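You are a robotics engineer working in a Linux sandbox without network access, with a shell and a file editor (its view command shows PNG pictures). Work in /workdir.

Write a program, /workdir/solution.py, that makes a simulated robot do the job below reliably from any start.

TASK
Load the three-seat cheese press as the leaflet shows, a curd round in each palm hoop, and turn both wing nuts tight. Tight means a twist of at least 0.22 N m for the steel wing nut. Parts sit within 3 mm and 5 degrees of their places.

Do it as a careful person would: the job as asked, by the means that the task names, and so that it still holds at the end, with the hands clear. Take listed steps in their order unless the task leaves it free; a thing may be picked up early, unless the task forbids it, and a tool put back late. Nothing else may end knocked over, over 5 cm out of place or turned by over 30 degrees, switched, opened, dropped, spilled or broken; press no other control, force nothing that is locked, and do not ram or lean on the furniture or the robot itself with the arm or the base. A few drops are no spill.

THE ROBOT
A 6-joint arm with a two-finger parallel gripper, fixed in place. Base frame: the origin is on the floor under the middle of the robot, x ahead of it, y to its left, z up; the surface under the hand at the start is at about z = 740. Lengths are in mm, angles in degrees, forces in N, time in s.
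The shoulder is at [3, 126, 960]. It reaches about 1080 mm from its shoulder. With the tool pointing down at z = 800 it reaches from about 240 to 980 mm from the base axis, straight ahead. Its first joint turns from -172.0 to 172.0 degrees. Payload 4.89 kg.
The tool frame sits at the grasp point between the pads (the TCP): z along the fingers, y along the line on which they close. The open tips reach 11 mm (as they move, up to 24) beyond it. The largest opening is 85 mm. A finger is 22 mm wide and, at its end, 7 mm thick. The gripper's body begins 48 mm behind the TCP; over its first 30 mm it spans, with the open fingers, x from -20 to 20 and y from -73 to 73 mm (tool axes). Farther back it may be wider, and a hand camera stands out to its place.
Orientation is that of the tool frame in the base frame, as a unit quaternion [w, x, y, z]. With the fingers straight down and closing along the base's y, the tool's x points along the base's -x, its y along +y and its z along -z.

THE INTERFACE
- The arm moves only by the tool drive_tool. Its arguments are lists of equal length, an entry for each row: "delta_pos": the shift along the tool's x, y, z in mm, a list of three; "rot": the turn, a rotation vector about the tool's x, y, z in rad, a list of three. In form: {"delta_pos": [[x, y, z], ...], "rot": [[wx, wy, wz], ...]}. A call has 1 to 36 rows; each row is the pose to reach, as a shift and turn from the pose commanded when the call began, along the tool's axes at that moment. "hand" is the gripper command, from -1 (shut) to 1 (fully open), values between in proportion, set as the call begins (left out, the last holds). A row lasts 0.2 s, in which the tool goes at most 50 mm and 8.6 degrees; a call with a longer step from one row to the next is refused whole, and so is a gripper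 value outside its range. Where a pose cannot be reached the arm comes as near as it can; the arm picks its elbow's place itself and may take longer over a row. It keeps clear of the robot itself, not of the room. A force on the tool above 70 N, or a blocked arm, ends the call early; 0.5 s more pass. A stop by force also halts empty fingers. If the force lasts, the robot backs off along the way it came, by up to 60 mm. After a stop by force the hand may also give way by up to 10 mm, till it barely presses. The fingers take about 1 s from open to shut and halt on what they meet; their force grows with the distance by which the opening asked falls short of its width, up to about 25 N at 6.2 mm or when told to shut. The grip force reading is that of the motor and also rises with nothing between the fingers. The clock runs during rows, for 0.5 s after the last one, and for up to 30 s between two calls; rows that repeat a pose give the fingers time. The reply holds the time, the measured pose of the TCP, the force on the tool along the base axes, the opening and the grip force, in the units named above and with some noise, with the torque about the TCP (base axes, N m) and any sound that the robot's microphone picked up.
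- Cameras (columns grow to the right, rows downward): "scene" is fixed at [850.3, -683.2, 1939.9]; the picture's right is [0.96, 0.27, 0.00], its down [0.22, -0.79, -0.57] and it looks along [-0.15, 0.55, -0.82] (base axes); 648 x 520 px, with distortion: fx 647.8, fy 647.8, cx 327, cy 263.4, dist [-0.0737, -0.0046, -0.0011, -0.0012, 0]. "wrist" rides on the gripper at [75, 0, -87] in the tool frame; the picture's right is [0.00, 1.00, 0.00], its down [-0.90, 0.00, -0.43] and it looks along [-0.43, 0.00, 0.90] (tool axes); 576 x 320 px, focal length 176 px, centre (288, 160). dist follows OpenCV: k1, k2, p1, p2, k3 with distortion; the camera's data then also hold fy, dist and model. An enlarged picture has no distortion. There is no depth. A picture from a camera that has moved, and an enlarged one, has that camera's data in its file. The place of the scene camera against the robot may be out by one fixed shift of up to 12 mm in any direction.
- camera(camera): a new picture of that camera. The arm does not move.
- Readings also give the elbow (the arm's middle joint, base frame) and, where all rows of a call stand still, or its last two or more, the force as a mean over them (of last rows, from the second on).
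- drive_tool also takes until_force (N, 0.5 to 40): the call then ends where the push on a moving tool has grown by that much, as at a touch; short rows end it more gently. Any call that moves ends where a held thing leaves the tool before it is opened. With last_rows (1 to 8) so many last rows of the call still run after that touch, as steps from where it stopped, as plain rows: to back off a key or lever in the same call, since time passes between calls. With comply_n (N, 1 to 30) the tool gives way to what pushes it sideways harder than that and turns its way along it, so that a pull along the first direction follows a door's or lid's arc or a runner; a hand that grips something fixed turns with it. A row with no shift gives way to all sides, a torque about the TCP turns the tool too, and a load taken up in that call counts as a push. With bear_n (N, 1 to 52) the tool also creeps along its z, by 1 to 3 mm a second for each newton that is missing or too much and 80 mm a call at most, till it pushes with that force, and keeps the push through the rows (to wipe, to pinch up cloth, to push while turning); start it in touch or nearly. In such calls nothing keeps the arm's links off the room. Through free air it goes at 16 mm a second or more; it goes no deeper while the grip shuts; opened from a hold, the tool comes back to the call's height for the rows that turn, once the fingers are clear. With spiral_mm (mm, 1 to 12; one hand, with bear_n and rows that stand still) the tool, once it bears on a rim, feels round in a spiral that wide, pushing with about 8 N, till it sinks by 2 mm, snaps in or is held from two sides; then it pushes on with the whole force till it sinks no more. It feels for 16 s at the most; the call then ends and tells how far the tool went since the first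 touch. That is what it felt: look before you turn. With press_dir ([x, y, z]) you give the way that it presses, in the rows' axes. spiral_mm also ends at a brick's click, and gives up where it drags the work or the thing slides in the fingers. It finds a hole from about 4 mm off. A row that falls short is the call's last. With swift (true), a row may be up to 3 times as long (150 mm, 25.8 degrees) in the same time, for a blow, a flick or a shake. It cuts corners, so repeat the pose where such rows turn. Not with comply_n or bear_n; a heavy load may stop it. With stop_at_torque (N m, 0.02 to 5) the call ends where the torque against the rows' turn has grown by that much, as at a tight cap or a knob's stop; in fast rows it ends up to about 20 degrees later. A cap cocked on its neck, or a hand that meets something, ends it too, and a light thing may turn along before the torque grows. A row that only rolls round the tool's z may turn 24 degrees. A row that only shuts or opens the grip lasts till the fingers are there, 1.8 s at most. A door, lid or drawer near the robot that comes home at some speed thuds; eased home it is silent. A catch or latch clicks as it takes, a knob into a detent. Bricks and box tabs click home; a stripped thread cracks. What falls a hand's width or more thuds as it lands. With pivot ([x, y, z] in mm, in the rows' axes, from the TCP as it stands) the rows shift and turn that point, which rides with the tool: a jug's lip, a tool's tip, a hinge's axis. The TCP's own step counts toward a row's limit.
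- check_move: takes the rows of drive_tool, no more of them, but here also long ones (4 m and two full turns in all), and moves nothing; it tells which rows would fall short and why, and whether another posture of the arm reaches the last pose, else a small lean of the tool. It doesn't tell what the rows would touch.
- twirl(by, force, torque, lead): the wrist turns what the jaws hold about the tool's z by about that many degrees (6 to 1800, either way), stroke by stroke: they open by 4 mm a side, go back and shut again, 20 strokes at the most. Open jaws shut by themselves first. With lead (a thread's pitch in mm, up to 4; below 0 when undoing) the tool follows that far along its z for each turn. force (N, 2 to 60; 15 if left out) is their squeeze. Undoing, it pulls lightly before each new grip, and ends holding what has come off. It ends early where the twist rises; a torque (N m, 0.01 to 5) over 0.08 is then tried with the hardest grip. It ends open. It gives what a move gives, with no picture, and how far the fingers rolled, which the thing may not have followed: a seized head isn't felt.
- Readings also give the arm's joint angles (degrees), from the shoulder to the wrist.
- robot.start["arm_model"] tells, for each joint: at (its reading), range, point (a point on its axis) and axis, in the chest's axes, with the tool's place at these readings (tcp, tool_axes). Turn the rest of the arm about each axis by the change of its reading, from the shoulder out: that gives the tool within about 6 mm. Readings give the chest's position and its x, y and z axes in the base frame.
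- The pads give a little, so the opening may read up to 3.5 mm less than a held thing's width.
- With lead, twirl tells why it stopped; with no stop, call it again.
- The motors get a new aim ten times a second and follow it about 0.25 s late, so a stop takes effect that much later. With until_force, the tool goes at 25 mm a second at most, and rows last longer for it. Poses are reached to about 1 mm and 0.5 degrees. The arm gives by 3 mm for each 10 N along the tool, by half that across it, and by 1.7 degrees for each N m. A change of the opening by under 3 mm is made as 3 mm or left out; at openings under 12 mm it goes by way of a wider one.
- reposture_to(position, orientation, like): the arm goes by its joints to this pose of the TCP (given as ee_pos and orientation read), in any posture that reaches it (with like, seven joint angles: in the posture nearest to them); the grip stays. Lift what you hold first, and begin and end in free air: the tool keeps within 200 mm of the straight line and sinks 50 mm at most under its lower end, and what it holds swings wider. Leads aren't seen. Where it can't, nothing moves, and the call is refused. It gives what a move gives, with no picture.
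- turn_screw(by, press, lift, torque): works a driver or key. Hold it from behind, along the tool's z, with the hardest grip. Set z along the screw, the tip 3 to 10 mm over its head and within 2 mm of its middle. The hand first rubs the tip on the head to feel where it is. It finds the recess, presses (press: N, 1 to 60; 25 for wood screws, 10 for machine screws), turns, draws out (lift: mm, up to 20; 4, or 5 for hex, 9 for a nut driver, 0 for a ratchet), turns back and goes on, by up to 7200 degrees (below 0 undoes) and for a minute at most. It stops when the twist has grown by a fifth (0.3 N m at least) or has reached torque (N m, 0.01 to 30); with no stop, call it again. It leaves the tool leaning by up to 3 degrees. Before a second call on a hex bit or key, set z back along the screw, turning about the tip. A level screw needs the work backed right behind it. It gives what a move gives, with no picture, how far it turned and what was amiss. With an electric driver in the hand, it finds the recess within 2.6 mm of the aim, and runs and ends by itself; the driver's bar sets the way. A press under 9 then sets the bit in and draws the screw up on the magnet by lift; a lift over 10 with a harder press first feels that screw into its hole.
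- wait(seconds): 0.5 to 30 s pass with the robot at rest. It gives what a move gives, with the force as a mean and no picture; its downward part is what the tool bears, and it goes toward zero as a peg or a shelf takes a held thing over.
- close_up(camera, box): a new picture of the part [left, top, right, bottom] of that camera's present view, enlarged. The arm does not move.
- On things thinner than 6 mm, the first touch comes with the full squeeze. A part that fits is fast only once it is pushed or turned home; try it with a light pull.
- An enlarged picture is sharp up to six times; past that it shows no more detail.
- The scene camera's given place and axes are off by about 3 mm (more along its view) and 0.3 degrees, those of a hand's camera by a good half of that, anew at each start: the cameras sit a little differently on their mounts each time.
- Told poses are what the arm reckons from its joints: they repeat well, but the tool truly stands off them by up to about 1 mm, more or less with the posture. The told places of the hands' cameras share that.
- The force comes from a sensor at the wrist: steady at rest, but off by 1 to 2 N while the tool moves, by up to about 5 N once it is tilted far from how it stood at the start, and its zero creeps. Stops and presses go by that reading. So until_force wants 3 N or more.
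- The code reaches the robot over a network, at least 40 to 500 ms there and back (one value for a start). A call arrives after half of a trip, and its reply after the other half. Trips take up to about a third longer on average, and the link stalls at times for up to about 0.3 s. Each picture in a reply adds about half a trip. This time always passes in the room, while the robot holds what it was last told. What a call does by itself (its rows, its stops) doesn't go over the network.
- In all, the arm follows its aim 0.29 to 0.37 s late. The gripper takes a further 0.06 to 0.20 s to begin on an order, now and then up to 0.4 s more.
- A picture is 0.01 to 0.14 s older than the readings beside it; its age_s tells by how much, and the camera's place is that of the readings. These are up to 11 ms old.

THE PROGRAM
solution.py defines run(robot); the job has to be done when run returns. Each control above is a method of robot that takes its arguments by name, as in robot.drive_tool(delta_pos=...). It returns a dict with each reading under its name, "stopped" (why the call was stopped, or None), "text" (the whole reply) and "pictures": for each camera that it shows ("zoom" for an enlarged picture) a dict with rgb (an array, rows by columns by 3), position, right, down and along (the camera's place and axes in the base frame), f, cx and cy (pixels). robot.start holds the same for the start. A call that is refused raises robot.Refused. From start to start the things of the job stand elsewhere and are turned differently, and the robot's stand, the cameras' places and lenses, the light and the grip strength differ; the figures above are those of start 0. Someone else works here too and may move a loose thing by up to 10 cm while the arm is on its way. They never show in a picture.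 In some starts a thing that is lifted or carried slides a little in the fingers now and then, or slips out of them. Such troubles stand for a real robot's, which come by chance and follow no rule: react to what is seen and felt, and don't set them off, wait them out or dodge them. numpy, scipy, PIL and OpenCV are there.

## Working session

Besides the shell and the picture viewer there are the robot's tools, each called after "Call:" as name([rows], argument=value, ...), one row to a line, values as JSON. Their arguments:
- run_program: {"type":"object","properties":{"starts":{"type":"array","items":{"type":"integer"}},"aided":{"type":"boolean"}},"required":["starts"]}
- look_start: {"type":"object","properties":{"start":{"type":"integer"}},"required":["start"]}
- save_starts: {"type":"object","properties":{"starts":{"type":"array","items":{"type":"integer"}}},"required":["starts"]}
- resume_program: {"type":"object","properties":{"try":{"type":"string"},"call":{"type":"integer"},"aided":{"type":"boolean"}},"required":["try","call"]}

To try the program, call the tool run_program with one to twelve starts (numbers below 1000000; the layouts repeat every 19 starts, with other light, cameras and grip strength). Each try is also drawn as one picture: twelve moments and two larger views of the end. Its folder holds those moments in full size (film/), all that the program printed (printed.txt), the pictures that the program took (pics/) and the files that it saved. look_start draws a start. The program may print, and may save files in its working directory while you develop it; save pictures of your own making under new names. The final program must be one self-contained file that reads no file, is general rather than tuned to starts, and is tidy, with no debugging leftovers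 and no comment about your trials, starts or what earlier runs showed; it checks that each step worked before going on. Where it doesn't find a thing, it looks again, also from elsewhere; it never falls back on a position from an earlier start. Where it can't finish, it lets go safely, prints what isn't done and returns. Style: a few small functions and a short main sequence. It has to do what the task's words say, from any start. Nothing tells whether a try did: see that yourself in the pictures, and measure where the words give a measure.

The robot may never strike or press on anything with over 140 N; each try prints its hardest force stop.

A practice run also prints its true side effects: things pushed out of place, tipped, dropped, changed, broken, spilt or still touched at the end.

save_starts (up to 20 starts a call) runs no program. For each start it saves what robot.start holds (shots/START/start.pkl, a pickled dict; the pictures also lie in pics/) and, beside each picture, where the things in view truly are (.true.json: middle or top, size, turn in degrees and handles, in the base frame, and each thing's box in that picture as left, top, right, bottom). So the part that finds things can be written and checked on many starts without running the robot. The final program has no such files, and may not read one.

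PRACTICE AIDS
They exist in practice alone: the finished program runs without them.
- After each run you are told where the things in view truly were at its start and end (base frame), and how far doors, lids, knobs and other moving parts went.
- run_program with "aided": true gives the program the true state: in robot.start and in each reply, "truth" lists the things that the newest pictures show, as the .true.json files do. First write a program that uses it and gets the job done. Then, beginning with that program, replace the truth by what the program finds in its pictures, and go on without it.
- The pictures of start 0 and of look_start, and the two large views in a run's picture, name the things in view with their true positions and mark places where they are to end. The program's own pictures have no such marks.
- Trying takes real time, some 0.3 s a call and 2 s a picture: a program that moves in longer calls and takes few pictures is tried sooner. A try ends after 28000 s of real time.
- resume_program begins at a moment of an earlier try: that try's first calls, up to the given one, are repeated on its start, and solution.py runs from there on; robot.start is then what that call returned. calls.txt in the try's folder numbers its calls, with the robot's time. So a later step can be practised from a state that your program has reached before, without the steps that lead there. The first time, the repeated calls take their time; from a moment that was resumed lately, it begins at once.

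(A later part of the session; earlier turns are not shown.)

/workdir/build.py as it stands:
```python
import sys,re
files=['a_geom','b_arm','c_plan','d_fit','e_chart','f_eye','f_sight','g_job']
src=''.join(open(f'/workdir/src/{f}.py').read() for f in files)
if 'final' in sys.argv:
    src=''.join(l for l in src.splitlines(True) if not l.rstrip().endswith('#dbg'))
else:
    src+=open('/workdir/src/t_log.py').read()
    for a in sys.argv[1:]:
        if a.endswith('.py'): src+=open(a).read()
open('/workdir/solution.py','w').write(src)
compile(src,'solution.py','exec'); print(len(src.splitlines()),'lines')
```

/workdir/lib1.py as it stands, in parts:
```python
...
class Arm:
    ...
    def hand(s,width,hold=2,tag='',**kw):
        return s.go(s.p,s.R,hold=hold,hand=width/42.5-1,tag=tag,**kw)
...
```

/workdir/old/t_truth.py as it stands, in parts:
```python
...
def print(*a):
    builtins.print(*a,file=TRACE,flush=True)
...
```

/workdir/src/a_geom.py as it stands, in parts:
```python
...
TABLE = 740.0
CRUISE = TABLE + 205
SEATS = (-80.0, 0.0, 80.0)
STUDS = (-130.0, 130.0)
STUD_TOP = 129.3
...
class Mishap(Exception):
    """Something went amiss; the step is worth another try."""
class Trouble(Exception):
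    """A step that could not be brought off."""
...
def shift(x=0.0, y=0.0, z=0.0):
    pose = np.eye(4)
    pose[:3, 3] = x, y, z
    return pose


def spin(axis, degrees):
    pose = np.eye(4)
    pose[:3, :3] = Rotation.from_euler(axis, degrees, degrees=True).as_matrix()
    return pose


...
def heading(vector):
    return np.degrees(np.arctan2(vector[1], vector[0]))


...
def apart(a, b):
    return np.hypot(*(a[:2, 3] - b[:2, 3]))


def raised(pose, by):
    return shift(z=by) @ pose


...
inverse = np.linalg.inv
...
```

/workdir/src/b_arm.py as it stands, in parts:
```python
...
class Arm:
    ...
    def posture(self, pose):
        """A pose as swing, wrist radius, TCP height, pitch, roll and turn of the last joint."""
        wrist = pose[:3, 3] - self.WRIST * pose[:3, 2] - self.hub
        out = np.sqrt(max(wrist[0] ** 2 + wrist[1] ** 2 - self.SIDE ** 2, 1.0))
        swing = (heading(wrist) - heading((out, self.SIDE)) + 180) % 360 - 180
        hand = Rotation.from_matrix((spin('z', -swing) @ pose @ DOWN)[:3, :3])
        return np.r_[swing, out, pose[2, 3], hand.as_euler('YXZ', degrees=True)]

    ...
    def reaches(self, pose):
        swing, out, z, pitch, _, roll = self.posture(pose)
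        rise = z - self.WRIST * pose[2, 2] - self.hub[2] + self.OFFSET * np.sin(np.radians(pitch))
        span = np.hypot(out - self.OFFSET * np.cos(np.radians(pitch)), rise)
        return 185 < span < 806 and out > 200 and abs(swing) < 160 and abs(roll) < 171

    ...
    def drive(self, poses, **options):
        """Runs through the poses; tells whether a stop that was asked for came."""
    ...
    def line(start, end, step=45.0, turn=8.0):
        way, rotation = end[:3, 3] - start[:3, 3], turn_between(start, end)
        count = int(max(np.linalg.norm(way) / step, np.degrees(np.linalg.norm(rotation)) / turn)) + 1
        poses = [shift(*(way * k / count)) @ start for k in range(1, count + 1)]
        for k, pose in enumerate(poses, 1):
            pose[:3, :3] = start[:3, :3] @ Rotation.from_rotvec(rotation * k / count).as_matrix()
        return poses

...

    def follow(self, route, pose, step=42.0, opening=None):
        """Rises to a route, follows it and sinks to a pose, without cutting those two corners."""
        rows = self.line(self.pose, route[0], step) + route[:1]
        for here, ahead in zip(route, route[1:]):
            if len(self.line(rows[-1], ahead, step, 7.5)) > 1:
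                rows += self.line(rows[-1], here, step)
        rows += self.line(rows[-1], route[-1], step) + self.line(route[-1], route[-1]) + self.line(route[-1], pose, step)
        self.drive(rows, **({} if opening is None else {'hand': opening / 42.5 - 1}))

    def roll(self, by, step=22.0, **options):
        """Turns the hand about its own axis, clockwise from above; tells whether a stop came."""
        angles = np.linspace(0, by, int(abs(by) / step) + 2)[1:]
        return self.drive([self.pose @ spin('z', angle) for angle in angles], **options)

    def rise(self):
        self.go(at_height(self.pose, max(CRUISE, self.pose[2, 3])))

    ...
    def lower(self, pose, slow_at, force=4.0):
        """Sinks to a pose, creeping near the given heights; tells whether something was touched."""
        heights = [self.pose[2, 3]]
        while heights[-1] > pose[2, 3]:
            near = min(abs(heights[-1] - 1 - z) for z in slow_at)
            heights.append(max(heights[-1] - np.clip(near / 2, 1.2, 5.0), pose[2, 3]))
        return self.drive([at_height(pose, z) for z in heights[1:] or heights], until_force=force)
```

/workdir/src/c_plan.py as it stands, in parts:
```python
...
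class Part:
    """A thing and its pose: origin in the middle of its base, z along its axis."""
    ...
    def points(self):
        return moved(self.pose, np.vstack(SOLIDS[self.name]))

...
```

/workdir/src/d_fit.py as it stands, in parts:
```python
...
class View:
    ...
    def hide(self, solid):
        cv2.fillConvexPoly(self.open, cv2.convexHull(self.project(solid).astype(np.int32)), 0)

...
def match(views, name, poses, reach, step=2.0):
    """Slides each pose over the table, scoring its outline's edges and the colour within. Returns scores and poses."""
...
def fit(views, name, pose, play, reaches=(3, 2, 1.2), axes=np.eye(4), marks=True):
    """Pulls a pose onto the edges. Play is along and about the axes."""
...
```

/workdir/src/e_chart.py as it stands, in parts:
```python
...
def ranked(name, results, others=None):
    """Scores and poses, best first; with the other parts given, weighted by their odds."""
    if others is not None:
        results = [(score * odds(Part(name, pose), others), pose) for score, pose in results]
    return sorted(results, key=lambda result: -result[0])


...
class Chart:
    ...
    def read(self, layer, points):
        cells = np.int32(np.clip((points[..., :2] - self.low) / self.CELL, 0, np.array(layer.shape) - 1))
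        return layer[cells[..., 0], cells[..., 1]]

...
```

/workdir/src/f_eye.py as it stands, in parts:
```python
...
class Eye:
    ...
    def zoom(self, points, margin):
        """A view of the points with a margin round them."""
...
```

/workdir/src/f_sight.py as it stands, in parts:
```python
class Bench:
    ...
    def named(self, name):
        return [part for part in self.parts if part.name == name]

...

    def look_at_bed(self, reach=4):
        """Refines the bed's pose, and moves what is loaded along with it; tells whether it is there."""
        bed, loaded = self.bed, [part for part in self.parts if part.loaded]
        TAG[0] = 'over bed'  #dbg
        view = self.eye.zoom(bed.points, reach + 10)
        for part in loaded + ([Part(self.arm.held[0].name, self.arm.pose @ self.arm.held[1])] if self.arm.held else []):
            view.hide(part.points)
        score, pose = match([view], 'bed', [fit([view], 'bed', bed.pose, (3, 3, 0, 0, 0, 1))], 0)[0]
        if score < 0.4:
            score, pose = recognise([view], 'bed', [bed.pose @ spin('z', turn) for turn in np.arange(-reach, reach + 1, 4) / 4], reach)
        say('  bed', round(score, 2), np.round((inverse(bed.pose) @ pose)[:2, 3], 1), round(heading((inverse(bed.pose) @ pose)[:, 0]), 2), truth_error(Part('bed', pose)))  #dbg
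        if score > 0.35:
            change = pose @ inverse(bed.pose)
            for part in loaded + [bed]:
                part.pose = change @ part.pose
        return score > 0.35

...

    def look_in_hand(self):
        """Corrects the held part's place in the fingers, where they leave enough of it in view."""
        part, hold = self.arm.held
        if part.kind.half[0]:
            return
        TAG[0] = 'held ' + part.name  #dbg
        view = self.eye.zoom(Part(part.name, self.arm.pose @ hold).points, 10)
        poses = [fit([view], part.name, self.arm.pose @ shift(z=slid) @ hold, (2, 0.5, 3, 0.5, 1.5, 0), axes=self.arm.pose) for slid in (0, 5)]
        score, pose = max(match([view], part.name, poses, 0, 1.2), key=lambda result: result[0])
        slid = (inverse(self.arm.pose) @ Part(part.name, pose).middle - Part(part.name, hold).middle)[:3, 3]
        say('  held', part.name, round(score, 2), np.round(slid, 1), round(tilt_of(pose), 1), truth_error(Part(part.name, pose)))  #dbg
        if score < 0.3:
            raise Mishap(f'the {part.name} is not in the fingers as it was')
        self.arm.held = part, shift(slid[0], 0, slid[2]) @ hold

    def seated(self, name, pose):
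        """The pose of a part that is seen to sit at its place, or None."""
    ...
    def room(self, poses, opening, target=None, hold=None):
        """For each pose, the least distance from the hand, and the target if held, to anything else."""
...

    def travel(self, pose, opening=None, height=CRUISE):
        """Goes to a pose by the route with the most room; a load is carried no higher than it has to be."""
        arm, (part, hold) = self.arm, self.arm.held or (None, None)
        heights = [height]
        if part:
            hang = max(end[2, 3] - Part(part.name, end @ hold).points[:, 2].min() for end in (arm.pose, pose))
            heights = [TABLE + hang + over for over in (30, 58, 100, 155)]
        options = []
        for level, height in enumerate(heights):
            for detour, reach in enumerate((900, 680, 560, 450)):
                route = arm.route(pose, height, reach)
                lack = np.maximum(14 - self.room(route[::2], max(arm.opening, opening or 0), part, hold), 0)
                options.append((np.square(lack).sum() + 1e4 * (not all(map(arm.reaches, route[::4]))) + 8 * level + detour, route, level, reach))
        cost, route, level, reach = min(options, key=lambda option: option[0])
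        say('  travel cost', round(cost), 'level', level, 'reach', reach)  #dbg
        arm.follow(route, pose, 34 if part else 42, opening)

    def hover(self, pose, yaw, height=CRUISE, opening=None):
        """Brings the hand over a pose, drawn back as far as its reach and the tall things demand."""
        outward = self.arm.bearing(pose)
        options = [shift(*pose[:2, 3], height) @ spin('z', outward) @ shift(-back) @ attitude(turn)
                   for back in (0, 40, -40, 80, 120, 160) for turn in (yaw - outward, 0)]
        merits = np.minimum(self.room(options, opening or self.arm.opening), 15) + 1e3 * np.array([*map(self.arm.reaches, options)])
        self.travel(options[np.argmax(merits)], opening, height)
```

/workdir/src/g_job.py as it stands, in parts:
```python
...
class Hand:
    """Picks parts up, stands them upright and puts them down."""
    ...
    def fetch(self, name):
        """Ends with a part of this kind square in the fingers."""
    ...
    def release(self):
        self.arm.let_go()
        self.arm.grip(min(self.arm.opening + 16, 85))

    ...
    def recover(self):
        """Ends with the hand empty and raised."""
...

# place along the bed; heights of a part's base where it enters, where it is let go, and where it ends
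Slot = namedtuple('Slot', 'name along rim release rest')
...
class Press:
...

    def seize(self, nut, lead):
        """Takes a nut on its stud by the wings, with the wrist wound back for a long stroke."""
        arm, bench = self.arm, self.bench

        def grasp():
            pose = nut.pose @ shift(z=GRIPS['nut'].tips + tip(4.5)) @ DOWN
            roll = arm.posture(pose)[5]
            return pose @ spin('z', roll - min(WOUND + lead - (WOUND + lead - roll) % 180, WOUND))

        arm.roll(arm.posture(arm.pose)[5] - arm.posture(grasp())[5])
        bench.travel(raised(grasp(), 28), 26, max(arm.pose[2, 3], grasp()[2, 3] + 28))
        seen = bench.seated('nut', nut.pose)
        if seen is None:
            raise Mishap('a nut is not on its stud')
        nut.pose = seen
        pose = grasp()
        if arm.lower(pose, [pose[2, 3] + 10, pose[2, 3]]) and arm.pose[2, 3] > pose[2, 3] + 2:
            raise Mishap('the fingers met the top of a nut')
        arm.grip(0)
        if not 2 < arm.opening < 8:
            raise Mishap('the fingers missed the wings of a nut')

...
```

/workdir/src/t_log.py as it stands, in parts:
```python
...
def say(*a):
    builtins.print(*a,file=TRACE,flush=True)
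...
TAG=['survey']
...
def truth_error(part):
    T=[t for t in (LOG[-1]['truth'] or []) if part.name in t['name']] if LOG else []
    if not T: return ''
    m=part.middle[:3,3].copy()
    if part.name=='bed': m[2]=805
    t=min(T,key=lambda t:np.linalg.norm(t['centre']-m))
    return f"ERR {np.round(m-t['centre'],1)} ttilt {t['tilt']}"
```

View /workdir/tmp/m.png

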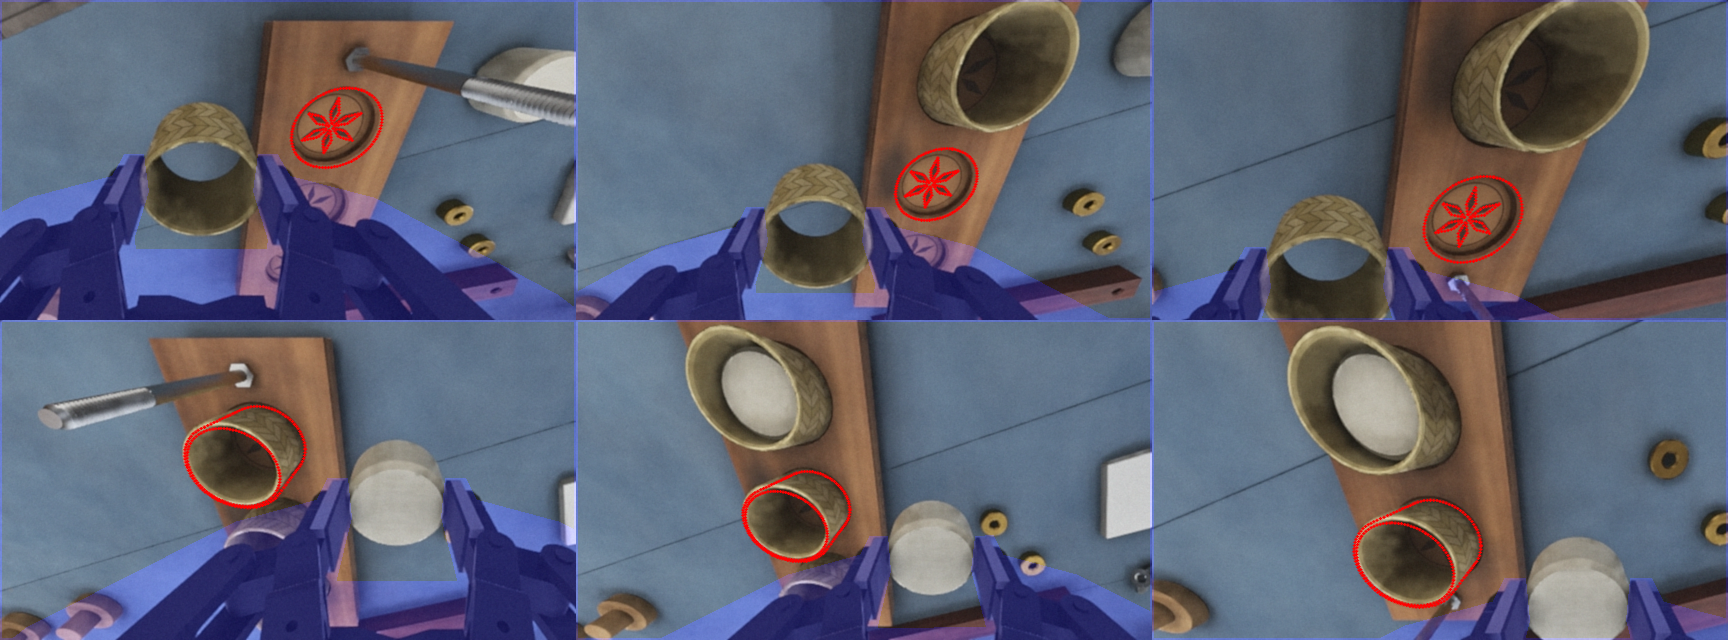

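```bash
cd /workdir; python - <<'EOF'
def sub(path, old, new):
    s=open(path).read(); assert s.count(old)==1, (path, old, s.count(old)); open(path,'w').write(s.replace(old,new))
def between(path, a, b, new):
    s=open(path).read(); i=s.index(a); j=s.index(b,i); open(path,'w').write(s[:i]+new+s[j:])
between('src/f_sight.py', "    def look_at_bed(", "    def look_in_hand(", '''    def shows(self, part):
        """Tells whether a part is seen where it is thought to be."""
        TAG[0] = 'under ' + part.name  #dbg
        score, _ = match([self.eye.zoom(part.points, 12)], part.name, [part.pose], 2.4, 1.2)[0]
        say('  shows', part.name, round(score, 2))  #dbg
        return score > 0.38

    def look_at_bed(self, reach):
        """Refines the bed's pose from high up, and moves what is loaded along with it; tells whether it is there."""
        bed, loaded = self.bed, [part for part in self.parts if part.loaded]
        TAG[0] = 'over bed'  #dbg
        view, pose = self.eye.zoom(bed.points, reach + 12), bed.pose
        for part in ([] if reach else loaded) + ([Part(self.arm.held[0].name, self.arm.pose @ self.arm.held[1])] if self.arm.held else []):
            view.hide(part.points)
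        if reach:
            _, pose = ranked('bed', match([view], 'bed', [pose @ spin('z', turn) for turn in np.arange(-30, 31, 1.5)], reach, 3))[0]
        pose = fit([view], 'bed', pose, (4, 4, 0, 0, 0, 2), (7, 5, 3), marks=False)
        score, pose = match([view], 'bed', [fit([view], 'bed', pose, (2, 2, 0, 0, 0, 1), (2, 1.2))], 0)[0]
        say('  bed', round(score, 2), np.round((inverse(bed.pose) @ pose)[:2, 3], 1), round(heading((inverse(bed.pose) @ pose)[:, 0]), 2), truth_error(Part('bed', pose)))  #dbg
        if score > 0.42:
            change = pose @ inverse(bed.pose)
            for part in loaded + [bed]:
                part.pose = change @ part.pose
        return score > 0.42

    def check_bed(self):
        """Makes sure of the bed's pose; tells whether it was seen from right over the hand's place."""
        self.arm.rise()
        if self.look_at_bed(0):
            return True
        for turn in (90, 0):
            self.hover(self.bed.pose, heading(self.bed.pose[:, 0]) + turn, TABLE + 300)
            if self.look_at_bed(0) or self.look_at_bed(120):
                return False
        raise Trouble('the bed is not to be seen')

''')
between('src/f_sight.py', "    def travel(", "    def hover(", '''    def plan(self, pose, opening=0, height=CRUISE):
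        """The cost and the route with the most room; a load is carried no higher than it has to be."""
        arm, (part, hold) = self.arm, self.arm.held or (None, None)
        heights = [height]
        if part:
            hang = max(end[2, 3] - Part(part.name, end @ hold).points[:, 2].min() for end in (arm.pose, pose))
            heights = [TABLE + hang + over for over in (30, 58, 100, 155)]
        options = []
        for level, height in enumerate(heights):
            for detour, reach in enumerate((900, 680, 560, 450)):
                route = arm.route(pose, height, reach)
                lack = np.maximum(14 - self.room(route[::2], max(arm.opening, opening), part, hold), 0)
                options.append((lack @ lack + 1e4 * (not all(map(arm.reaches, route[::4]))) + 8 * level + detour, route))
                if not lack.any():
                    break
        return min(options, key=lambda option: option[0])

    def travel(self, pose, opening=0, height=CRUISE):
        cost, route = self.plan(pose, opening, height)
        say('  travel cost', round(cost), 'height', round(route[0][2, 3] - TABLE))  #dbg
        self.arm.follow(route, pose, 34 if self.arm.held else 42, opening)

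''')
sub('src/f_sight.py', "def hover(self, pose, yaw, height=CRUISE, opening=None):", "def hover(self, pose, yaw, height=CRUISE, opening=0):")
sub('src/f_sight.py', "        heights = [height]\n        if part:", "        heights = [height]\n        if part and height <= CRUISE:")
sub('src/b_arm.py', "step=42.0, opening=None):", "step=42.0, opening=0):")
sub('src/b_arm.py', "**({} if opening is None else {'hand': opening / 42.5 - 1})", "**({'hand': opening / 42.5 - 1} if opening else {})")
between('src/g_job.py', "# place along the bed;", "    def seize(", '''# place along the bed; heights of a part's base where it enters, where it is let go and where it ends; what is under it
Slot = namedtuple('Slot', 'name along rim release rest under')
SLOTS = [*(Slot('hoop', seat, 28, 21, 21, 'seat') for seat in SEATS),
         *(Slot('curd', seat, 65, 49, 21, 'hoop') for seat in SEATS),
         *(Slot('follower', seat, 65, 51, 51, 'hoop') for seat in SEATS),
         Slot('beam', 0, STUD_TOP, 87, 87, 'follower'),
         *(Slot('collar', stud, STUD_TOP, 107, 107, 'beam') for stud in STUDS),
         *(Slot('nut', stud, STUD_TOP, 126.4, 125.5, 'collar') for stud in STUDS)]
PITCH, WOUND, SNUG, TIGHT = 1.25, 170.0, 0.12, 0.33


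class Press:
    """Loads the press and tightens it."""

    def __init__(self, bench):
        self.bench, self.arm, self.hand = bench, bench.arm, Hand(bench)

    def place(self, slot, height):
        return self.bench.bed.pose @ shift(slot.along, 0, height)

    def goal(self, slot, turn):
        return self.place(slot, slot.release) @ spin('z', turn) @ inverse(self.arm.held[1])

    def go_beside(self, slot):
        """Carries the held part to the side of the bed, next to its slot. Returns the turn it has there."""
        arm, bench, (part, hold) = self.arm, self.bench, self.arm.held
        turns, options = (0, 180), []
        if slot.name == 'nut':
            turns = [arm.posture(self.goal(slot, 0))[5] * -1 + WOUND - 22]
        for turn in turns:
            goal = self.goal(slot, turn)
            for side in (-100, 100):
                gate = shift(*bench.bed.pose[:2, 1] * side, max(slot.rim + 12, 58) - slot.release) @ goal
                if arm.reaches(goal) and arm.reaches(gate):
                    lack = max(10 - min(bench.room([goal], arm.opening + 16, part)[0], bench.room([gate], arm.opening, part, hold)[0]), 0)
                    cost, route = bench.plan(gate)
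                    options.append((cost + 3 * lack ** 2 + len(route) / 4, turn, gate))
        if not options:
            raise Trouble('the bed is out of reach')
        _, turn, gate = min(options, key=lambda option: option[0])
        bench.travel(gate)
        return turn

    def approach(self, slot):
        """Brings the held part next to its slot and looks at both. Returns the turn it is to have."""
        turn, seat = self.go_beside(slot), Part('seat', self.place(slot, 0))
        under = [part for part in self.bench.named(slot.under) if part.loaded] or [seat]
        if not self.bench.shows(min(under, key=lambda part: apart(part.pose, seat.pose))):
            self.bench.check_bed()
            turn = self.go_beside(slot)
        self.bench.look_in_hand()
        return turn

    def insert(self, slot, turn):
        """Lowers the held part into its slot, feeling for the way in if it stops short."""
        arm, limit = self.arm, max((slot.rim - slot.release) / 3, 2.3)
        for _ in range(3):
            goal = self.goal(slot, turn)
            over = raised(goal, max(slot.rim + 12, 58) - slot.release)
            arm.drive(arm.line(arm.pose, over, 25) + [over])
            arm.lower(raised(goal, -3 * (slot.name != 'curd')), [goal[2, 3], goal[2, 3] + slot.rim - slot.release])
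            if arm.pose[2, 3] - goal[2, 3] > limit and slot.name != 'curd':
                arm.drive([arm.pose] * 3, bear_n=6, spiral_mm=4)
            say('  placed', slot.name, 'high', round(arm.pose[2, 3] - goal[2, 3], 1))  #dbg
            if arm.pose[2, 3] - goal[2, 3] < limit + 5 * (slot.name == 'nut'):
                return
            self.bench.check_bed()
            self.bench.look_in_hand()
        raise Mishap(f'a {slot.name} does not go into its place')

    def confirm(self, slot, part):
        """Tells whether the part is seen to sit in its slot, and if so counts it as loaded."""
        if apart(part.pose, self.place(slot, 0)) > 30:
            return False
        local = inverse(self.bench.bed.pose) @ part.pose
        if not self.bench.check_bed():
            self.bench.hover(self.place(slot, 0), heading(self.bench.bed.pose[:, 0]))
        pose = self.place(slot, slot.rest) @ spin('z', heading(local[:, 0]) * (slot.name == 'nut'))
        part.loaded = self.bench.seated(slot.name, pose) is not None
        part.pose = pose if part.loaded else self.bench.bed.pose @ local
        return part.loaded

    def load(self, slot):
        """Fills a slot, starting afresh after a mishap. Returns the part."""
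        arm = self.arm
        for _ in range(8):
            try:
                self.hand.fetch(slot.name)
                self.insert(slot, self.approach(slot))
                if slot.name == 'nut':
                    arm.roll(arm.posture(arm.pose)[5] + WOUND, 15, bear_n=3, stop_at_torque=SNUG)
                self.hand.release()
                arm.rise()
            except Mishap as mishap:
                print('Trying again:', mishap)
                say('  MISHAP', mishap)  #dbg
                self.hand.recover()
            for part in self.bench.named(slot.name):
                if not part.loaded and self.confirm(slot, part):
                    return part
        raise Trouble(f'a {slot.name} is not in its place')

''')
sub('src/g_job.py', "turns = [arm.posture(self.goal(slot, 0))[5] * -1 + WOUND - 22]", "turns = [WOUND - 22 - arm.posture(self.goal(slot, 0))[5]]")
EOF
python build.py; grep -v "^    " runs/017_start0/trace.txt | grep -v "bed\|travel\|aside" | head -60 | tail -44| cut -c1-150; grep -B3 -A14 "MISHAP stopped" runs/017_start0/trace.txt | cut -c1-220
```

```text
1266 lines
  look hoop 0.66 [774.3  50.1 740. ] tilt 0 moved 2.3 ERR [-0.7  0.1  0. ] ttilt 0
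  grasp hoop [774.  50. 782.] merit 9.9 room 39 slant 0 roll 7 opening 75
  held hoop 0.78 [1.1 0.2 4.8] 1.4 ERR [-1.4 -1.2  0.1] ttilt 1
  placed hoop high -1.8
  seated hoop 0.7 [ 0.8 -1.1] -0.0 free [ 0.6 -0.9 -1.4] 1.5 ERR [-1.2  0.2  0. ] ttilt 0
  grasp hoop [721. 293. 782.] merit 3.2 room 11 slant 10 roll 2 opening 75
  look hoop 0.7 [718.8 293.3 740. ] tilt 0 moved 3.1 ERR [-1.2  0.3  0. ] ttilt 0
  grasp hoop [718. 293. 782.] merit 4.3 room 13 slant 10 roll 2 opening 75
  grasp hoop [809.  84. 782.] merit 9.8 room 20 slant 0 roll 4 opening 75
  look hoop 0.66 [808.2  84.8 740. ] tilt 0 moved 1.4 ERR [-0.8  0.8  0. ] ttilt 0
  grasp hoop [808.  85. 782.] merit 10.0 room 20 slant 0 roll 4 opening 75
  grasp hoop [595. -57. 787.] merit 9.4 room 23 slant 0 roll 6 opening 75
  look hoop 0.67 [593.4 -54.4 740. ] tilt 0 moved 3.1 ERR [-0.6  0.6  0. ] ttilt 0
  grasp hoop [593. -54. 782.] merit 9.9 room 21 slant 0 roll 5 opening 75
  grasp hoop [595. -57. 782.] merit 9.3 room 19 slant 0 roll 21 opening 75
  look hoop 0.69 [593.1 -55.  740. ] tilt 0 moved 2.3 ERR [-0.9  1.   0. ] ttilt 0
  grasp hoop [593. -55. 782.] merit 9.8 room 17 slant 0 roll 20 opening 75
  grasp hoop [594. -57. 783.] merit 9.2 room 18 slant 0 roll 36 opening 75
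  look hoop 0.69 [592.6 -55.6 740. ] tilt 0 moved 2.3 ERR [-0.4  0.4  0. ] ttilt 0
  grasp hoop [593. -56. 782.] merit 9.7 room 17 slant 0 roll 35 opening 75
  grasp hoop [595. -57. 781.] merit 9.1 room 18 slant 0 roll 65 opening 75
  look hoop 0.68 [593.7 -56.3 740. ] tilt 0 moved 1.2 ERR [-0.3 -0.3  0. ] ttilt 0
  grasp hoop [594. -56. 782.] merit 9.5 room 17 slant 0 roll 65 opening 75
  grasp hoop [595. -59. 797.] merit 9.4 room 27 slant 0 roll 6 opening 75
  look hoop 0.66 [594.2 -58.1 740. ] tilt 0 moved 1.2 ERR [-0.8  0.9  0. ] ttilt 0
  grasp hoop [594. -58. 782.] merit 9.7 room 37 slant 0 roll -24 opening 75
  grasp hoop [594. -58. 791.] merit 9.4 room 26 slant 0 roll 6 opening 75
  look hoop 0.69 [593.  -56.6 740. ] tilt 0 moved 2.2 ERR [-1.   0.4  0. ] ttilt 0
  grasp hoop [593. -57. 782.] merit 9.3 room 42 slant 0 roll -55 opening 75
  grasp hoop [595. -58. 788.] merit 9.4 room 24 slant 0 roll 6 opening 75
  look hoop 0.67 [593.2 -56.3 740. ] tilt 0 moved 2.2 ERR [-0.8  0.7  0. ] ttilt 0
  grasp hoop [593. -56. 782.] merit 9.1 room 34 slant 0 roll -70 opening 75
  held hoop 0.79 [ 1.6 -0.6 -0. ] 0.4 ERR [ 2.1  1.2 -0.5] ttilt 0
  placed hoop high 5.1
  held hoop 0.48 [-1.6 -0.1  0.3] 2.1 ERR [ 1.2  0.5 -0.4] ttilt 6
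  placed hoop high -0.8
  seated hoop 0.68 [ 0.1 -0.7] 0.0 free [ 0.1 -0.6 -1.5] 1.7 ERR [1.3 1.1 0. ] ttilt 0
  grasp hoop [851. 167. 783.] merit 1.5 room 16 slant 32 roll 13 opening 75
  look hoop 0.77 [852.4 167.7 740. ] tilt 0 moved 2.1 ERR [-0.6  0.7  0. ] ttilt 0
  grasp hoop [849. 167. 783.] merit 2.9 room 15 slant 32 roll 13 opening 75
  grasp hoop [852.  48. 783.] merit 9.8 room 41 slant 0 roll 6 opening 75
  look hoop 0.67 [852.4  48.6 740. ] tilt 0 moved 0.4 ERR [-1.6  0.6  0. ] ttilt 0
  grasp hoop [852.  49. 782.] merit 9.9 room 40 slant 0 roll 6 opening 75
  grasp hoop [594. -57. 782.] merit 9.0 room 27 slant 0 roll 96 opening 75
    t=1414.1 p=[592.4, -54.8, 782.3] e=[-0.1, 0.0, 0.1] F=[0.0, 0.4, -0.3] T=[-0.05, 0.02, -0.03] w=25.5 gf=24.7 q6=159.6 {'hand': -1.0}  
  travel cost 0 level 0 reach 900
    t=1415.8 p=[603.7, -36.8, 812.7] e=[-5.5, -10.0, -46.6] F=[0.7, -0.2, -0.7] T=[0.0, 0.11, 0.0] w=0.0 gf=14.0 q6=144.5  stopped in row 5: the held thing left the tool; the commanded pose is  
  MISHAP stopped in row 5: the held thing left the tool; the commanded pose is now the measured one
    t=1417.3 p=[603.7, -36.7, 812.7] e=[0.0, 0.1, 0.0] F=[0.7, -0.2, -0.8] T=[0.01, 0.1, 0.0] w=16.0 gf=0.1 q6=144.4 {'hand': -0.6235294117647059}  
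    t=1418.9 p=[603.6, -36.4, 944.7] e=[-0.1, 0.3, -0.3] F=[0.2, 0.1, -0.6] T=[-0.01, 0.03, -0.03] w=16.0 gf=0.1 q6=144.4   
  grasp follower [603. -37. 813.] merit 9.3 room 26 slant 0 roll -10 opening 42
  travel cost 0 level 0 reach 900
    t=1425.8 p=[603.7, -37.5, 944.8] e=[0.4, -0.6, -0.2] F=[0.5, 0.2, -0.7] T=[-0.02, 0.08, -0.02] w=42.0 gf=0.1 q6=9.5 {'hand': -0.0117647058823529}  
    pic 163 far follower
  look follower 0.86 [588.  -56.1 740. ] tilt 0 moved 24.5 ERR [-1.   0.9  0. ] ttilt 0
  grasp follower [588. -56. 783.] merit 9.8 room 29 slant 0 roll -9 opening 42
  travel cost 0 level 0 reach 900
    t=1428.3 p=[587.8, -55.6, 945.1] e=[-0.2, 0.5, 0.1] F=[0.2, 0.6, -0.5] T=[-0.08, 0.07, -0.04] w=42.0 gf=0.1 q6=9.4 {'hand': -0.0117647058823529}  
    pic 164 far follower
  look follower 0.85 [587.9 -56.5 740. ] tilt 0 moved 0.5 ERR [-1.1  0.5  0. ] ttilt 0
  grasp follower [588. -57. 783.] merit 9.9 room 29 slant 0 roll -9 opening 42
  travel cost 0 level 0 reach 900
```

Call:
run_program(starts=[0,7], aided=true)

```text
start 0: the program ran to its end; ended at 864 s after 393 calls; force stops 0; side effects: none; picture: runs/018_start0/film.png
truly, at the start (base frame, mm): three-seat press bed middle [564.0, 65.0, 805.0], turned -155.0 degrees; plaited palm hoop middle [720.0, 293.0, 762.0], turned 138.0 degrees; fresh curd round middle [264.0, 280.0, 755.0], turned 142.0 degrees; beech follower middle [912.0, -205.0, 758.0], turned 68.0 degrees; plaited palm hoop middle [853.0, 167.0, 762.0], turned -34.0 degrees; fresh curd round middle [535.0, 536.0, 755.0], turned -145.0 degrees; beech follower middle [827.0, -118.0, 758.0], turned 99.0 degrees; plaited palm hoop middle [775.0, 50.0, 762.0], turned 120.0 degrees; fresh curd round middle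 [405.0, 143.0, 755.0], turned 108.0 degrees; beech follower middle [972.0, -44.0, 758.0], turned -36.0 degrees; dark press beam middle [669.0, 253.0, 750.0], turned -45.0 degrees; brass collar middle [541.0, 286.0, 746.0], turned -31.0 degrees; brass collar middle [517.0, 220.0, 746.0], turned 95.0 degrees; steel wing nut middle [209.0, 465.0, 747.0], turned 142.0 degrees; steel wing nut middle [498.0, 417.0, 747.0], turned -166.0 degrees; white draining board middle [378.0, 378.0, 745.0], turned -45.0 degrees
truly, at the end (base frame, mm): three-seat press bed middle [565.0, 64.0, 805.0], turned -155.0 degrees; plaited palm hoop middle [565.0, 64.0, 783.0], turned 166.0 degrees; beech follower middle [566.0, 64.0, 809.0], turned 108.0 degrees; plaited palm hoop middle [638.0, 98.0, 783.0], turned -4.0 degrees; beech follower middle [493.0, 31.0, 809.0], turned 138.0 degrees; plaited palm hoop middle [493.0, 31.0, 783.0], turned 144.0 degrees; beech follower middle [638.0, 97.0, 809.0], turned -8.0 degrees; dark press beam middle [566.0, 64.0, 837.0], turned 25.0 degrees; brass collar middle [722.0, -6.0, 746.0], turned 129.0 degrees; brass collar middle [447.0, 9.0, 853.0], turned 103.0 degrees; steel wing nut middle [209.0, 465.0, 747.0], turned 142.0 degrees; steel wing nut middle [498.0, 417.0, 747.0], turned -166.0 degrees; press leaflet middle [832.0, 416.0, 873.0], turned -49.0 degrees
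Trying again: the collar is not in the fingers as it was
Trying again: the collar is not in the fingers as it was
Trying again: stopped in row 6: the held thing left the tool; the commanded pose is now the measured one
Trying again: the collar is not in the fingers as it was
Trying again: the collar is not in the fingers as it was
Not done: a collar is not in its place

start 7: the program ran to its end; ended at 936 s after 403 calls; force stops 0; side effects: none; picture: runs/018_start7/film.png
truly, at the start (base frame, mm): three-seat press bed middle [514.0, -328.0, 805.0], turned -89.0 degrees; plaited palm hoop middle [325.0, -369.0, 762.0], turned 128.0 degrees; fresh curd round middle [493.0, -30.0, 765.0], turned -149.0 degrees; beech follower middle [361.0, -699.0, 758.0], turned 66.0 degrees; plaited palm hoop middle [636.0, -592.0, 762.0], turned 151.0 degrees; fresh curd round middle [691.0, -95.0, 755.0], turned -6.0 degrees; beech follower middle [565.0, -832.0, 758.0], turned -178.0 degrees; plaited palm hoop middle [532.0, -604.0, 762.0], turned 146.0 degrees; fresh curd round middle [293.0, -42.0, 755.0], turned -94.0 degrees; beech follower middle [583.0, -746.0, 758.0], turned -137.0 degrees; dark press beam middle [660.0, -363.0, 750.0], turned -82.0 degrees; brass collar middle [407.0, -340.0, 746.0], turned 80.0 degrees; brass collar middle [360.0, -94.0, 746.0], turned 161.0 degrees; steel wing nut middle [357.0, -28.0, 747.0], turned -82.0 degrees; steel wing nut middle [608.0, -16.0, 747.0], turned 135.0 degrees; press leaflet middle [829.0, -370.0, 873.0], turned -91.0 degrees
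truly, at the end (base frame, mm): three-seat press bed middle [512.0, -328.0, 805.0], turned -90.0 degrees; plaited palm hoop middle [513.0, -408.0, 783.0], turned 117.0 degrees; fresh curd round middle [514.0, -408.0, 776.0], turned -28.0 degrees; beech follower middle [361.0, -699.0, 758.0], turned 66.0 degrees; plaited palm hoop middle [511.0, -248.0, 783.0], turned 120.0 degrees; fresh curd round middle [509.0, -327.0, 776.0], turned -86.0 degrees; beech follower middle [565.0, -832.0, 758.0], turned -178.0 degrees; plaited palm hoop middle [511.0, -328.0, 783.0], turned 121.0 degrees; fresh curd round middle [324.0, 110.0, 755.0], turned 99.0 degrees; beech follower middle [583.0, -746.0, 758.0], turned -137.0 degrees; dark press beam middle [660.0, -363.0, 750.0], turned -82.0 degrees; brass collar middle [407.0, -340.0, 746.0], turned 80.0 degrees; brass collar middle [360.0, -94.0, 746.0], turned 161.0 degrees; steel wing nut middle [357.0, -28.0, 747.0], turned -82.0 degrees; steel wing nut middle [608.0, -16.0, 747.0], turned 135.0 degrees; white draining board middle [493.0, -45.0, 745.0], turned -101.0 degrees
Trying again: stopped in row 2: the held thing left the tool; the commanded pose is now the measured one
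Trying again: a curd does not stand upright
Trying again: a curd does not stand upright
Trying again: a curd does not stand upright
Trying again: a curd does not stand upright
Trying again: a curd does not stand upright
Trying again: a curd does not stand upright
Trying again: a curd does not stand upright
Not done: a curd is not in its place
```

```bash
cd /workdir; grep -v "^    " runs/018_start7/trace.txt | grep -v "travel" | sed -n 17,85p | cut -c1-150
```

```text
  grasp hoop [ 325. -369.  782.] merit 8.6 room 28 slant 0 roll 11 opening 75
  look hoop 0.69 [ 325.1 -369.6  740. ] tilt 0 moved 1.0 ERR [ 0.1 -0.6  0. ] ttilt 0
  grasp hoop [ 325. -370.  782.] merit 9.9 room 29 slant 0 roll -4 opening 75
  shows seat 0.63
  held hoop 0.65 [ 0.4 -0.1  0.2] 0.9 ERR [ 0.4  0.5 -0. ] ttilt 0
  placed hoop high -0.3
  bed 0.78 [-0.2  1.7] -0.86 ERR [-0.2 -0.5  0. ] ttilt 0
  seated hoop 0.64 [0.8 0. ] 0.0 free [ 0.7  0.2 -1.8] 1.8 ERR [-0.1 -0.4  0. ] ttilt 0
  grasp hoop [ 532. -604.  782.] merit 9.2 room 20 slant 0 roll 2 opening 75
  look hoop 0.66 [ 531.6 -604.   740. ] tilt 0 moved 0.5 ERR [-0.4 -0.   0. ] ttilt 0
  grasp hoop [ 532. -604.  782.] merit 10.0 room 20 slant 0 roll 2 opening 75
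  shows seat 0.54
  held hoop 0.63 [ 0.  -0.3 -0.4] 0.6 ERR [-0.3  0.8  0.4] ttilt 0
  placed hoop high 0.3
  bed 0.79 [0.3 0.5] -0.02 ERR [-0.7 -0.2  0. ] ttilt 0
  seated hoop 0.66 [ 0.5 -0.2] 0.0 free [ 0.5 -0.1 -1.7] 1.9 ERR [-0.2  0.6  0. ] ttilt 0
  grasp hoop [ 636. -593.  782.] merit 8.9 room 16 slant 0 roll -5 opening 75
  look hoop 0.65 [ 635.6 -592.2  740. ] tilt 0 moved 0.6 ERR [-0.4 -0.2  0. ] ttilt 0
  grasp hoop [ 636. -592.  782.] merit 10.0 room 16 slant 0 roll -5 opening 75
  shows seat 0.59
  held hoop 0.62 [-0.1 -0.1  0.3] 0.9 ERR [-0.5  0.4 -0.4] ttilt 1
  placed hoop high -0.5
  bed 0.82 [-0.1 -0. ] 0.01 ERR [-0.7 -0.3  0. ] ttilt 0
  seated hoop 0.63 [-0.5  0.1] -0.0 free [-0.5  0.5 -1.8] 2.1 ERR [-0.5 -0.1  0. ] ttilt 0
  grasp curd [493. -29. 789.] merit 8.9 room 22 slant 0 roll -8 opening 66
  look curd 0.63 [492.9 -30.2 748.4] tilt 0 moved 1.3 ERR [-0.1 -0.2 -1.6] ttilt 0
  grasp curd [493. -30. 788.] merit 9.9 room 20 slant 0 roll -8 opening 66
  shows hoop 0.74
  held curd 0.95 [ 0.2  0.5 -0.4] 1.3 ERR [ 0.3 -0.1 -0.3] ttilt 0
  placed curd high 0.2
  bed 0.82 [-0.1 -0.2] -0.02 ERR [-0.5 -0.3  0. ] ttilt 0
  seated curd 0.98 ERR [-2.2 -0.3  0. ] ttilt 0
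  grasp curd [691. -95. 779.] merit 8.3 room 16 slant 0 roll 6 opening 66
  look curd 0.97 [691.1 -95.  740. ] tilt 0 moved 0.3 ERR [0.1 0.  0. ] ttilt 0
  grasp curd [691. -95. 779.] merit 10.0 room 16 slant 0 roll 6 opening 66
  shows hoop 0.64
  held curd 0.97 [ 0.3 -0.1  0.4] 0.6 ERR [-0.1  0.1 -0.5] ttilt 0
  placed curd high 0.5
  bed 0.8 [0.1 0.2] -0.01 ERR [-0.6 -0.3  0. ] ttilt 0
  seated curd 0.99 ERR [ 2.4 -1.3  0. ] ttilt 0
  grasp curd [296. -43. 780.] merit 2.6 room 16 slant 20 roll 0 opening 66
  look curd 0.97 [293.2 -41.9 740. ] tilt 0 moved 0.6 ERR [0.2 0.1 0. ] ttilt 0
  grasp curd [295. -44. 780.] merit 3.8 room 16 slant 20 roll 0 opening 66
  MISHAP stopped in row 2: the held thing left the tool; the commanded pose is now the measured one
  grasp curd [296. -43. 780.] merit 3.7 room 30 slant 20 roll 20 opening 66
  look curd 0.98 [293.2 -41.9 740. ] tilt 0 moved 0.1 ERR [0.2 0.1 0. ] ttilt 0
  grasp curd [296. -43. 780.] merit 3.6 room 30 slant 20 roll 20 opening 66
  aside [293.  77. 740.] tilt 0 merit 130
  grasp curd [296.  77. 778.] merit 3.9 room 48 slant 20 roll 0 opening 66
  look curd 0.96 [292.6  77.9 740. ] tilt 0 moved 0.7 ERR [-0.4 -0.1  0. ] ttilt 0
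  grasp curd [295.  77. 780.] merit 3.9 room 48 slant 20 roll 0 opening 66
  aside [293.  78. 740.] tilt 0 merit 136
  grasp curd [296.  78. 779.] merit 3.9 room 47 slant 20 roll 10 opening 66
  look curd 0.96 [292.8  78.  740. ] tilt 0 moved 0.1 ERR [-0.2  0.   0. ] ttilt 0
  grasp curd [296.  78. 780.] merit 3.8 room 47 slant 20 roll 10 opening 66
  aside [293.  78. 740.] tilt 0 merit 137
  grasp curd [296.  78. 779.] merit 3.8 room 43 slant 20 roll 20 opening 66
  look curd 0.96 [292.8  77.6 740. ] tilt 0 moved 0.3 ERR [-0.2 -0.4  0. ] ttilt 0
  grasp curd [295.  78. 780.] merit 3.7 room 43 slant 20 roll 20 opening 66
  aside [293.  78. 740.] tilt 0 merit 136
  MISHAP a curd does not stand upright
  grasp curd [294.  80. 780.] merit 3.6 room 48 slant 20 roll 42 opening 66
  look curd 0.96 [292.3  78.3 740. ] tilt 0 moved 0.2 ERR [-0.7  0.3  0. ] ttilt 0
  grasp curd [294.  80. 780.] merit 3.6 room 48 slant 20 roll 42 opening 66
  aside [293.  78. 740.] tilt 0 merit 136
  grasp curd [295.  82. 779.] merit 2.8 room 41 slant 32 roll 57 opening 66
  look curd 0.96 [293.4  78.1 740. ] tilt 0 moved 0.3 ERR [-0.6  0.1  0. ] ttilt 0
  grasp curd [295.  76. 780.] merit 3.3 room 48 slant 20 roll -20 opening 66
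  aside [294.  78. 740.] tilt 0 merit 136
```

```bash
cd /workdir; grep -v "^    " runs/018_start0/trace.txt | grep -v "travel" | sed -n '/grasp follower/,$p' | cut -c1-150 | grep -v "^  grasp"
```

```text
  look follower 0.82 [ 823.6 -116.8  740. ] tilt 0 moved 4.4 ERR [-3.4  1.2  0. ] ttilt 0
  shows hoop 0.56
  held follower 0.76 [ 2.  -1.3  1. ] 0.0 ERR [-4.4 -3.1 -1.1] ttilt 0
  placed follower high -0.7
  bed 0.7 [-1.6  0.1] 0.33 ERR [-2.6 -1.   0. ] ttilt 0
  seated follower 0.71 [ 1.  -0.2] 0.0 free [ 1.3  0.1 -0.2] 3.2 ERR [-2.8 -1.5  0. ] ttilt 0
  look follower 0.81 [ 909.  -204.7  740. ] tilt 0 moved 5.0 ERR [-3.   0.3  0. ] ttilt 0
  shows hoop 0.61
  held follower 0.68 [ 2.  -1.3  1.5] 0.4 ERR [-4.5 -3.2 -1.8] ttilt 0
  placed follower high -1.4
  bed 0.78 [ 3.8 -0.5] -0.3 ERR [1.1 0.2 0. ] ttilt 0
  seated follower 0.52 [-0.4 -0.6] 0.0 free [-1.3 -1.   4.5] 0.8 ERR [-0.3 -1.4  0. ] ttilt 0
  look follower 0.83 [969.3 -43.6 740. ] tilt 0 moved 6.8 ERR [-2.7  0.4  0. ] ttilt 0
  aside [939. -44. 740.] tilt 0 merit 136
  look follower 0.85 [938.2 -45.1 740. ] tilt 0 moved 1.2 ERR [-2.8  0.9  0. ] ttilt 0
  shows hoop 0.49
  held follower 0.73 [ 2.4 -1.3  0.9] 0.6 ERR [-4.1 -3.5 -0.6] ttilt 0
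  placed follower high 3.6
  bed 0.79 [-2.1  0.3] 0.01 ERR [-1.  -0.5  0. ] ttilt 0
  seated follower 0.76 [-1.5 -0.9] 0.0 free [-1.2 -0.6 -0.2] 2.3 ERR [-3.  -2.4  0. ] ttilt 0
  look beam 0.77 [668.2 254.  740. ] tilt 0 moved 3.4 ERR [-0.8  1.   0. ] ttilt 0
  shows follower 0.62
  placed beam high 0.0
  bed 0.77 [1.8 0.1] 0.21 ERR [0.7 0.4 0. ] ttilt 0
  seated beam 0.62 [-0.2 -1.4] 0.0 free [-2.  -2.2 -1.7] 1.3 ERR [-0.5 -1.   0. ] ttilt 0
  look collar 0.77 [514.4 219.  740. ] tilt 0 moved 4.1 ERR [-2.6 -1.   0. ] ttilt 0
  shows beam 0.2
  bed 0.28 [-3.  -0.8] -0.2 ERR [-1.7 -1.6  0. ] ttilt 0
  bed 0.9 [-0.5  0.3] -0.26 ERR [0.  0.5 0. ] ttilt 0
  held collar 0.82 [ 2.7 -1.7  0.4] 1.6 ERR [-4.2 -4.  -0.5] ttilt 0
  placed collar high -2.3
  bed 0.67 [-1.8 -0.1] 0.3 ERR [-1.5 -0.3  0. ] ttilt 0
  seated collar 0.8 [-1.3 -2.2] -0.0 free [-1.5 -2.3  1.1] 2.6 ERR [-3.3 -3.1  0. ] ttilt 0
  look collar 0.77 [538.2 284.7 740. ] tilt 0 moved 4.0 ERR [-2.8 -1.3  0. ] ttilt 0
  shows beam 0.34
  bed 0.19 [-1.  0.] -0.34 ERR [-2.5 -0.7  0. ] ttilt 0
  bed 0.9 [1.9 0.1] -0.23 ERR [0.2 0.5 0. ] ttilt 0
  held collar 0.8 [ 2.7 -1.7  0.5] 1.5 ERR [-4.4 -4.  -1. ] ttilt 0
  placed collar high -1.2
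  bed 0.73 [-2.3 -0.4] -0.08 ERR [-1.7 -0.8  0. ] ttilt 0
  seated collar 0.4 [ 0.5 -0.7] 0.0 free [ 0.7 -1.   1.1] 7.7 ERR [-1.4 -1.5 -0. ] ttilt 0
  look collar 0.76 [677.9 117.1 847. ] tilt 0 moved 2.7 ERR [-4.1 -2.9 -0. ] ttilt 0
  shows beam 0.37
  bed 0.19 [-0.7  0.2] -0.12 ERR [-2.5 -0.9  0. ] ttilt 0
  bed 0.91 [2.3 0.2] -0.11 ERR [0.3 0.4 0. ] ttilt 0
  held collar 0.84 [ 1.8 -1.9  0.6] 1.6 ERR [-4.2 -4.  -0.8] ttilt 0
  placed collar high 15.1
  bed 0.71 [-2.3 -0.5] 0.0 ERR [-1.6 -1.1  0. ] ttilt 0
  held collar 0.28 [-0.4  0.1  5.4] 0.2 ERR [-4.5 -2.  -7. ] ttilt 34
  MISHAP the collar is not in the fingers as it was
  aside [800.  89. 740.] tilt 0 merit 124
  look collar 0.79 [797.4  87.9 740. ] tilt 0 moved 2.5 ERR [-2.6 -1.1  0. ] ttilt 0
  shows beam 0.36
  bed 0.23 [ 0.8 -0.1] 0.18 ERR [-0.9 -0.8  0. ] ttilt 0
  bed 0.9 [2.1 0.3] 0.08 ERR [0.1 0.1 0. ] ttilt 0
  held collar 0.71 [ 3.  -1.6  0.6] 1.6 ERR [-4.9 -4.  -0.9] ttilt 0
  placed collar high 16.5
  bed 0.68 [-2.1 -0.2] -0.1 ERR [-1.7 -1.   0. ] ttilt 0
  held collar 0.28 [-0.1  0.2  3.9] 0.3 ERR [-5.1 -2.5 -5.9] ttilt 33
  MISHAP the collar is not in the fingers as it was
  aside [802.  89. 740.] tilt 0 merit 124
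  look collar 0.78 [801.7  88.8 740. ] tilt 0 moved 0.3 ERR [-2.3 -2.2  0. ] ttilt 0
  shows beam 0.37
  bed 0.23 [0.6 0.2] 0.26 ERR [-1.2 -0.5  0. ] ttilt 0
  bed 0.9 [2.2 0.2] -0.01 ERR [0.3 0.1 0. ] ttilt 0
  held collar 0.83 [ 3.  -1.7  1.2] 1.5 ERR [-4.3 -3.4 -1. ] ttilt 0
  placed collar high 14.1
  bed 0.71 [-2.1 -0.1] -0.03 ERR [-1.6 -0.8  0. ] ttilt 0
  held collar 0.38 [-1.5 -0.9  4.3] 1.4 ERR [-2.3 -1.8 -5.6] ttilt 22
  placed collar high -6.6
  bed 0.72 [-0.2 -0.6] -0.33 ERR [-2.5 -0.5  0. ] ttilt 0
  seated collar 0.42 [ 0.3 -0.7] -0.0 free [ 0.4 -0.8  1.3] 7.4 ERR [-0.9 -1.2 -0. ] ttilt 0
  look collar 0.77 [678.6 115.2 847. ] tilt 0 moved 1.1 ERR [-3.4 -2.8 -0. ] ttilt 0
  MISHAP stopped in row 6: the held thing left the tool; the commanded pose is now the measured one
  look collar 0.29 [699.5  82.5 783.1] tilt 86 moved 22.1 ERR [ 19.  -40.9 -69.5] ttilt 0
  search collar [706.  62. 895.]
  found collar 0.53 [679.5 120.2 847. ] 0
  look collar 0.76 [678.3 115.7 847. ] tilt 0 moved 4.6 ERR [-4.7 -2.3 -0. ] ttilt 0
  shows beam 0.34
  bed 0.18 [-0.8 -0.7] -0.29 ERR [-2.9 -0.5  0. ] ttilt 0
  bed 0.9 [ 2.3 -0.8] -0.21 ERR [-0.   0.8  0. ] ttilt 0
  held collar 0.84 [ 1.7 -1.7  0.2] 1.7 ERR [-3.9 -4.5 -0.5] ttilt 0
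  placed collar high 16.3
  bed 0.69 [-2.3 -0.2] -0.0 ERR [-2.1 -0.3  0. ] ttilt 0
  held collar 0.24 [ 0.2 -0.2  4.8] 1.8 ERR [-5.1 -2.8 -6.1] ttilt 38
  MISHAP the collar is not in the fingers as it was
  aside [805.  89. 740.] tilt 0 merit 124
  look collar 0.78 [800.4  86.6 740. ] tilt 0 moved 5.0 ERR [-2.6 -1.4  0. ] ttilt 0
  shows beam 0.34
  bed 0.23 [0.6 0.3] 0.13 ERR [-1.6  0.2  0. ] ttilt 0
  bed 0.9 [2.2 0.2] -0.04 ERR [-0.2  0.8  0. ] ttilt 0
  held collar 0.84 [ 3.8 -1.7  1.3] 1.6 ERR [-4.1 -4.  -1.5] ttilt 0
  placed collar high -2.3
  bed 0.71 [-2.3 -0.2] 0.03 ERR [-2.2 -0.3  0. ] ttilt 0
  seated collar 0.42 [ 0.2 -0.8] 0.0 free [ 0.3 -0.8  1.6] 7.8 ERR [-1.5 -1.7 -0. ] ttilt 0
  look collar 0.6 [685.7 120.5 844.8] tilt 1 moved 11.4 ERR [ 2.8  3.5 -2.2] ttilt 0
  shows beam 0.33
  bed 0.23 [0.6 0.4] 0.24 ERR [-1.8 -0.7  0. ] ttilt 0
  bed 0.9 [2.4 0.3] 0.01 ERR [-0.1 -0.   0. ] ttilt 0
  held collar 0.19 [-0.9 -0.2  6.7] 0.2 ERR [ 4.2  1.9 -9.3] ttilt 0
  MISHAP the collar is not in the fingers as it was
  aside [725.  -4. 740.] tilt 0 merit 128
```

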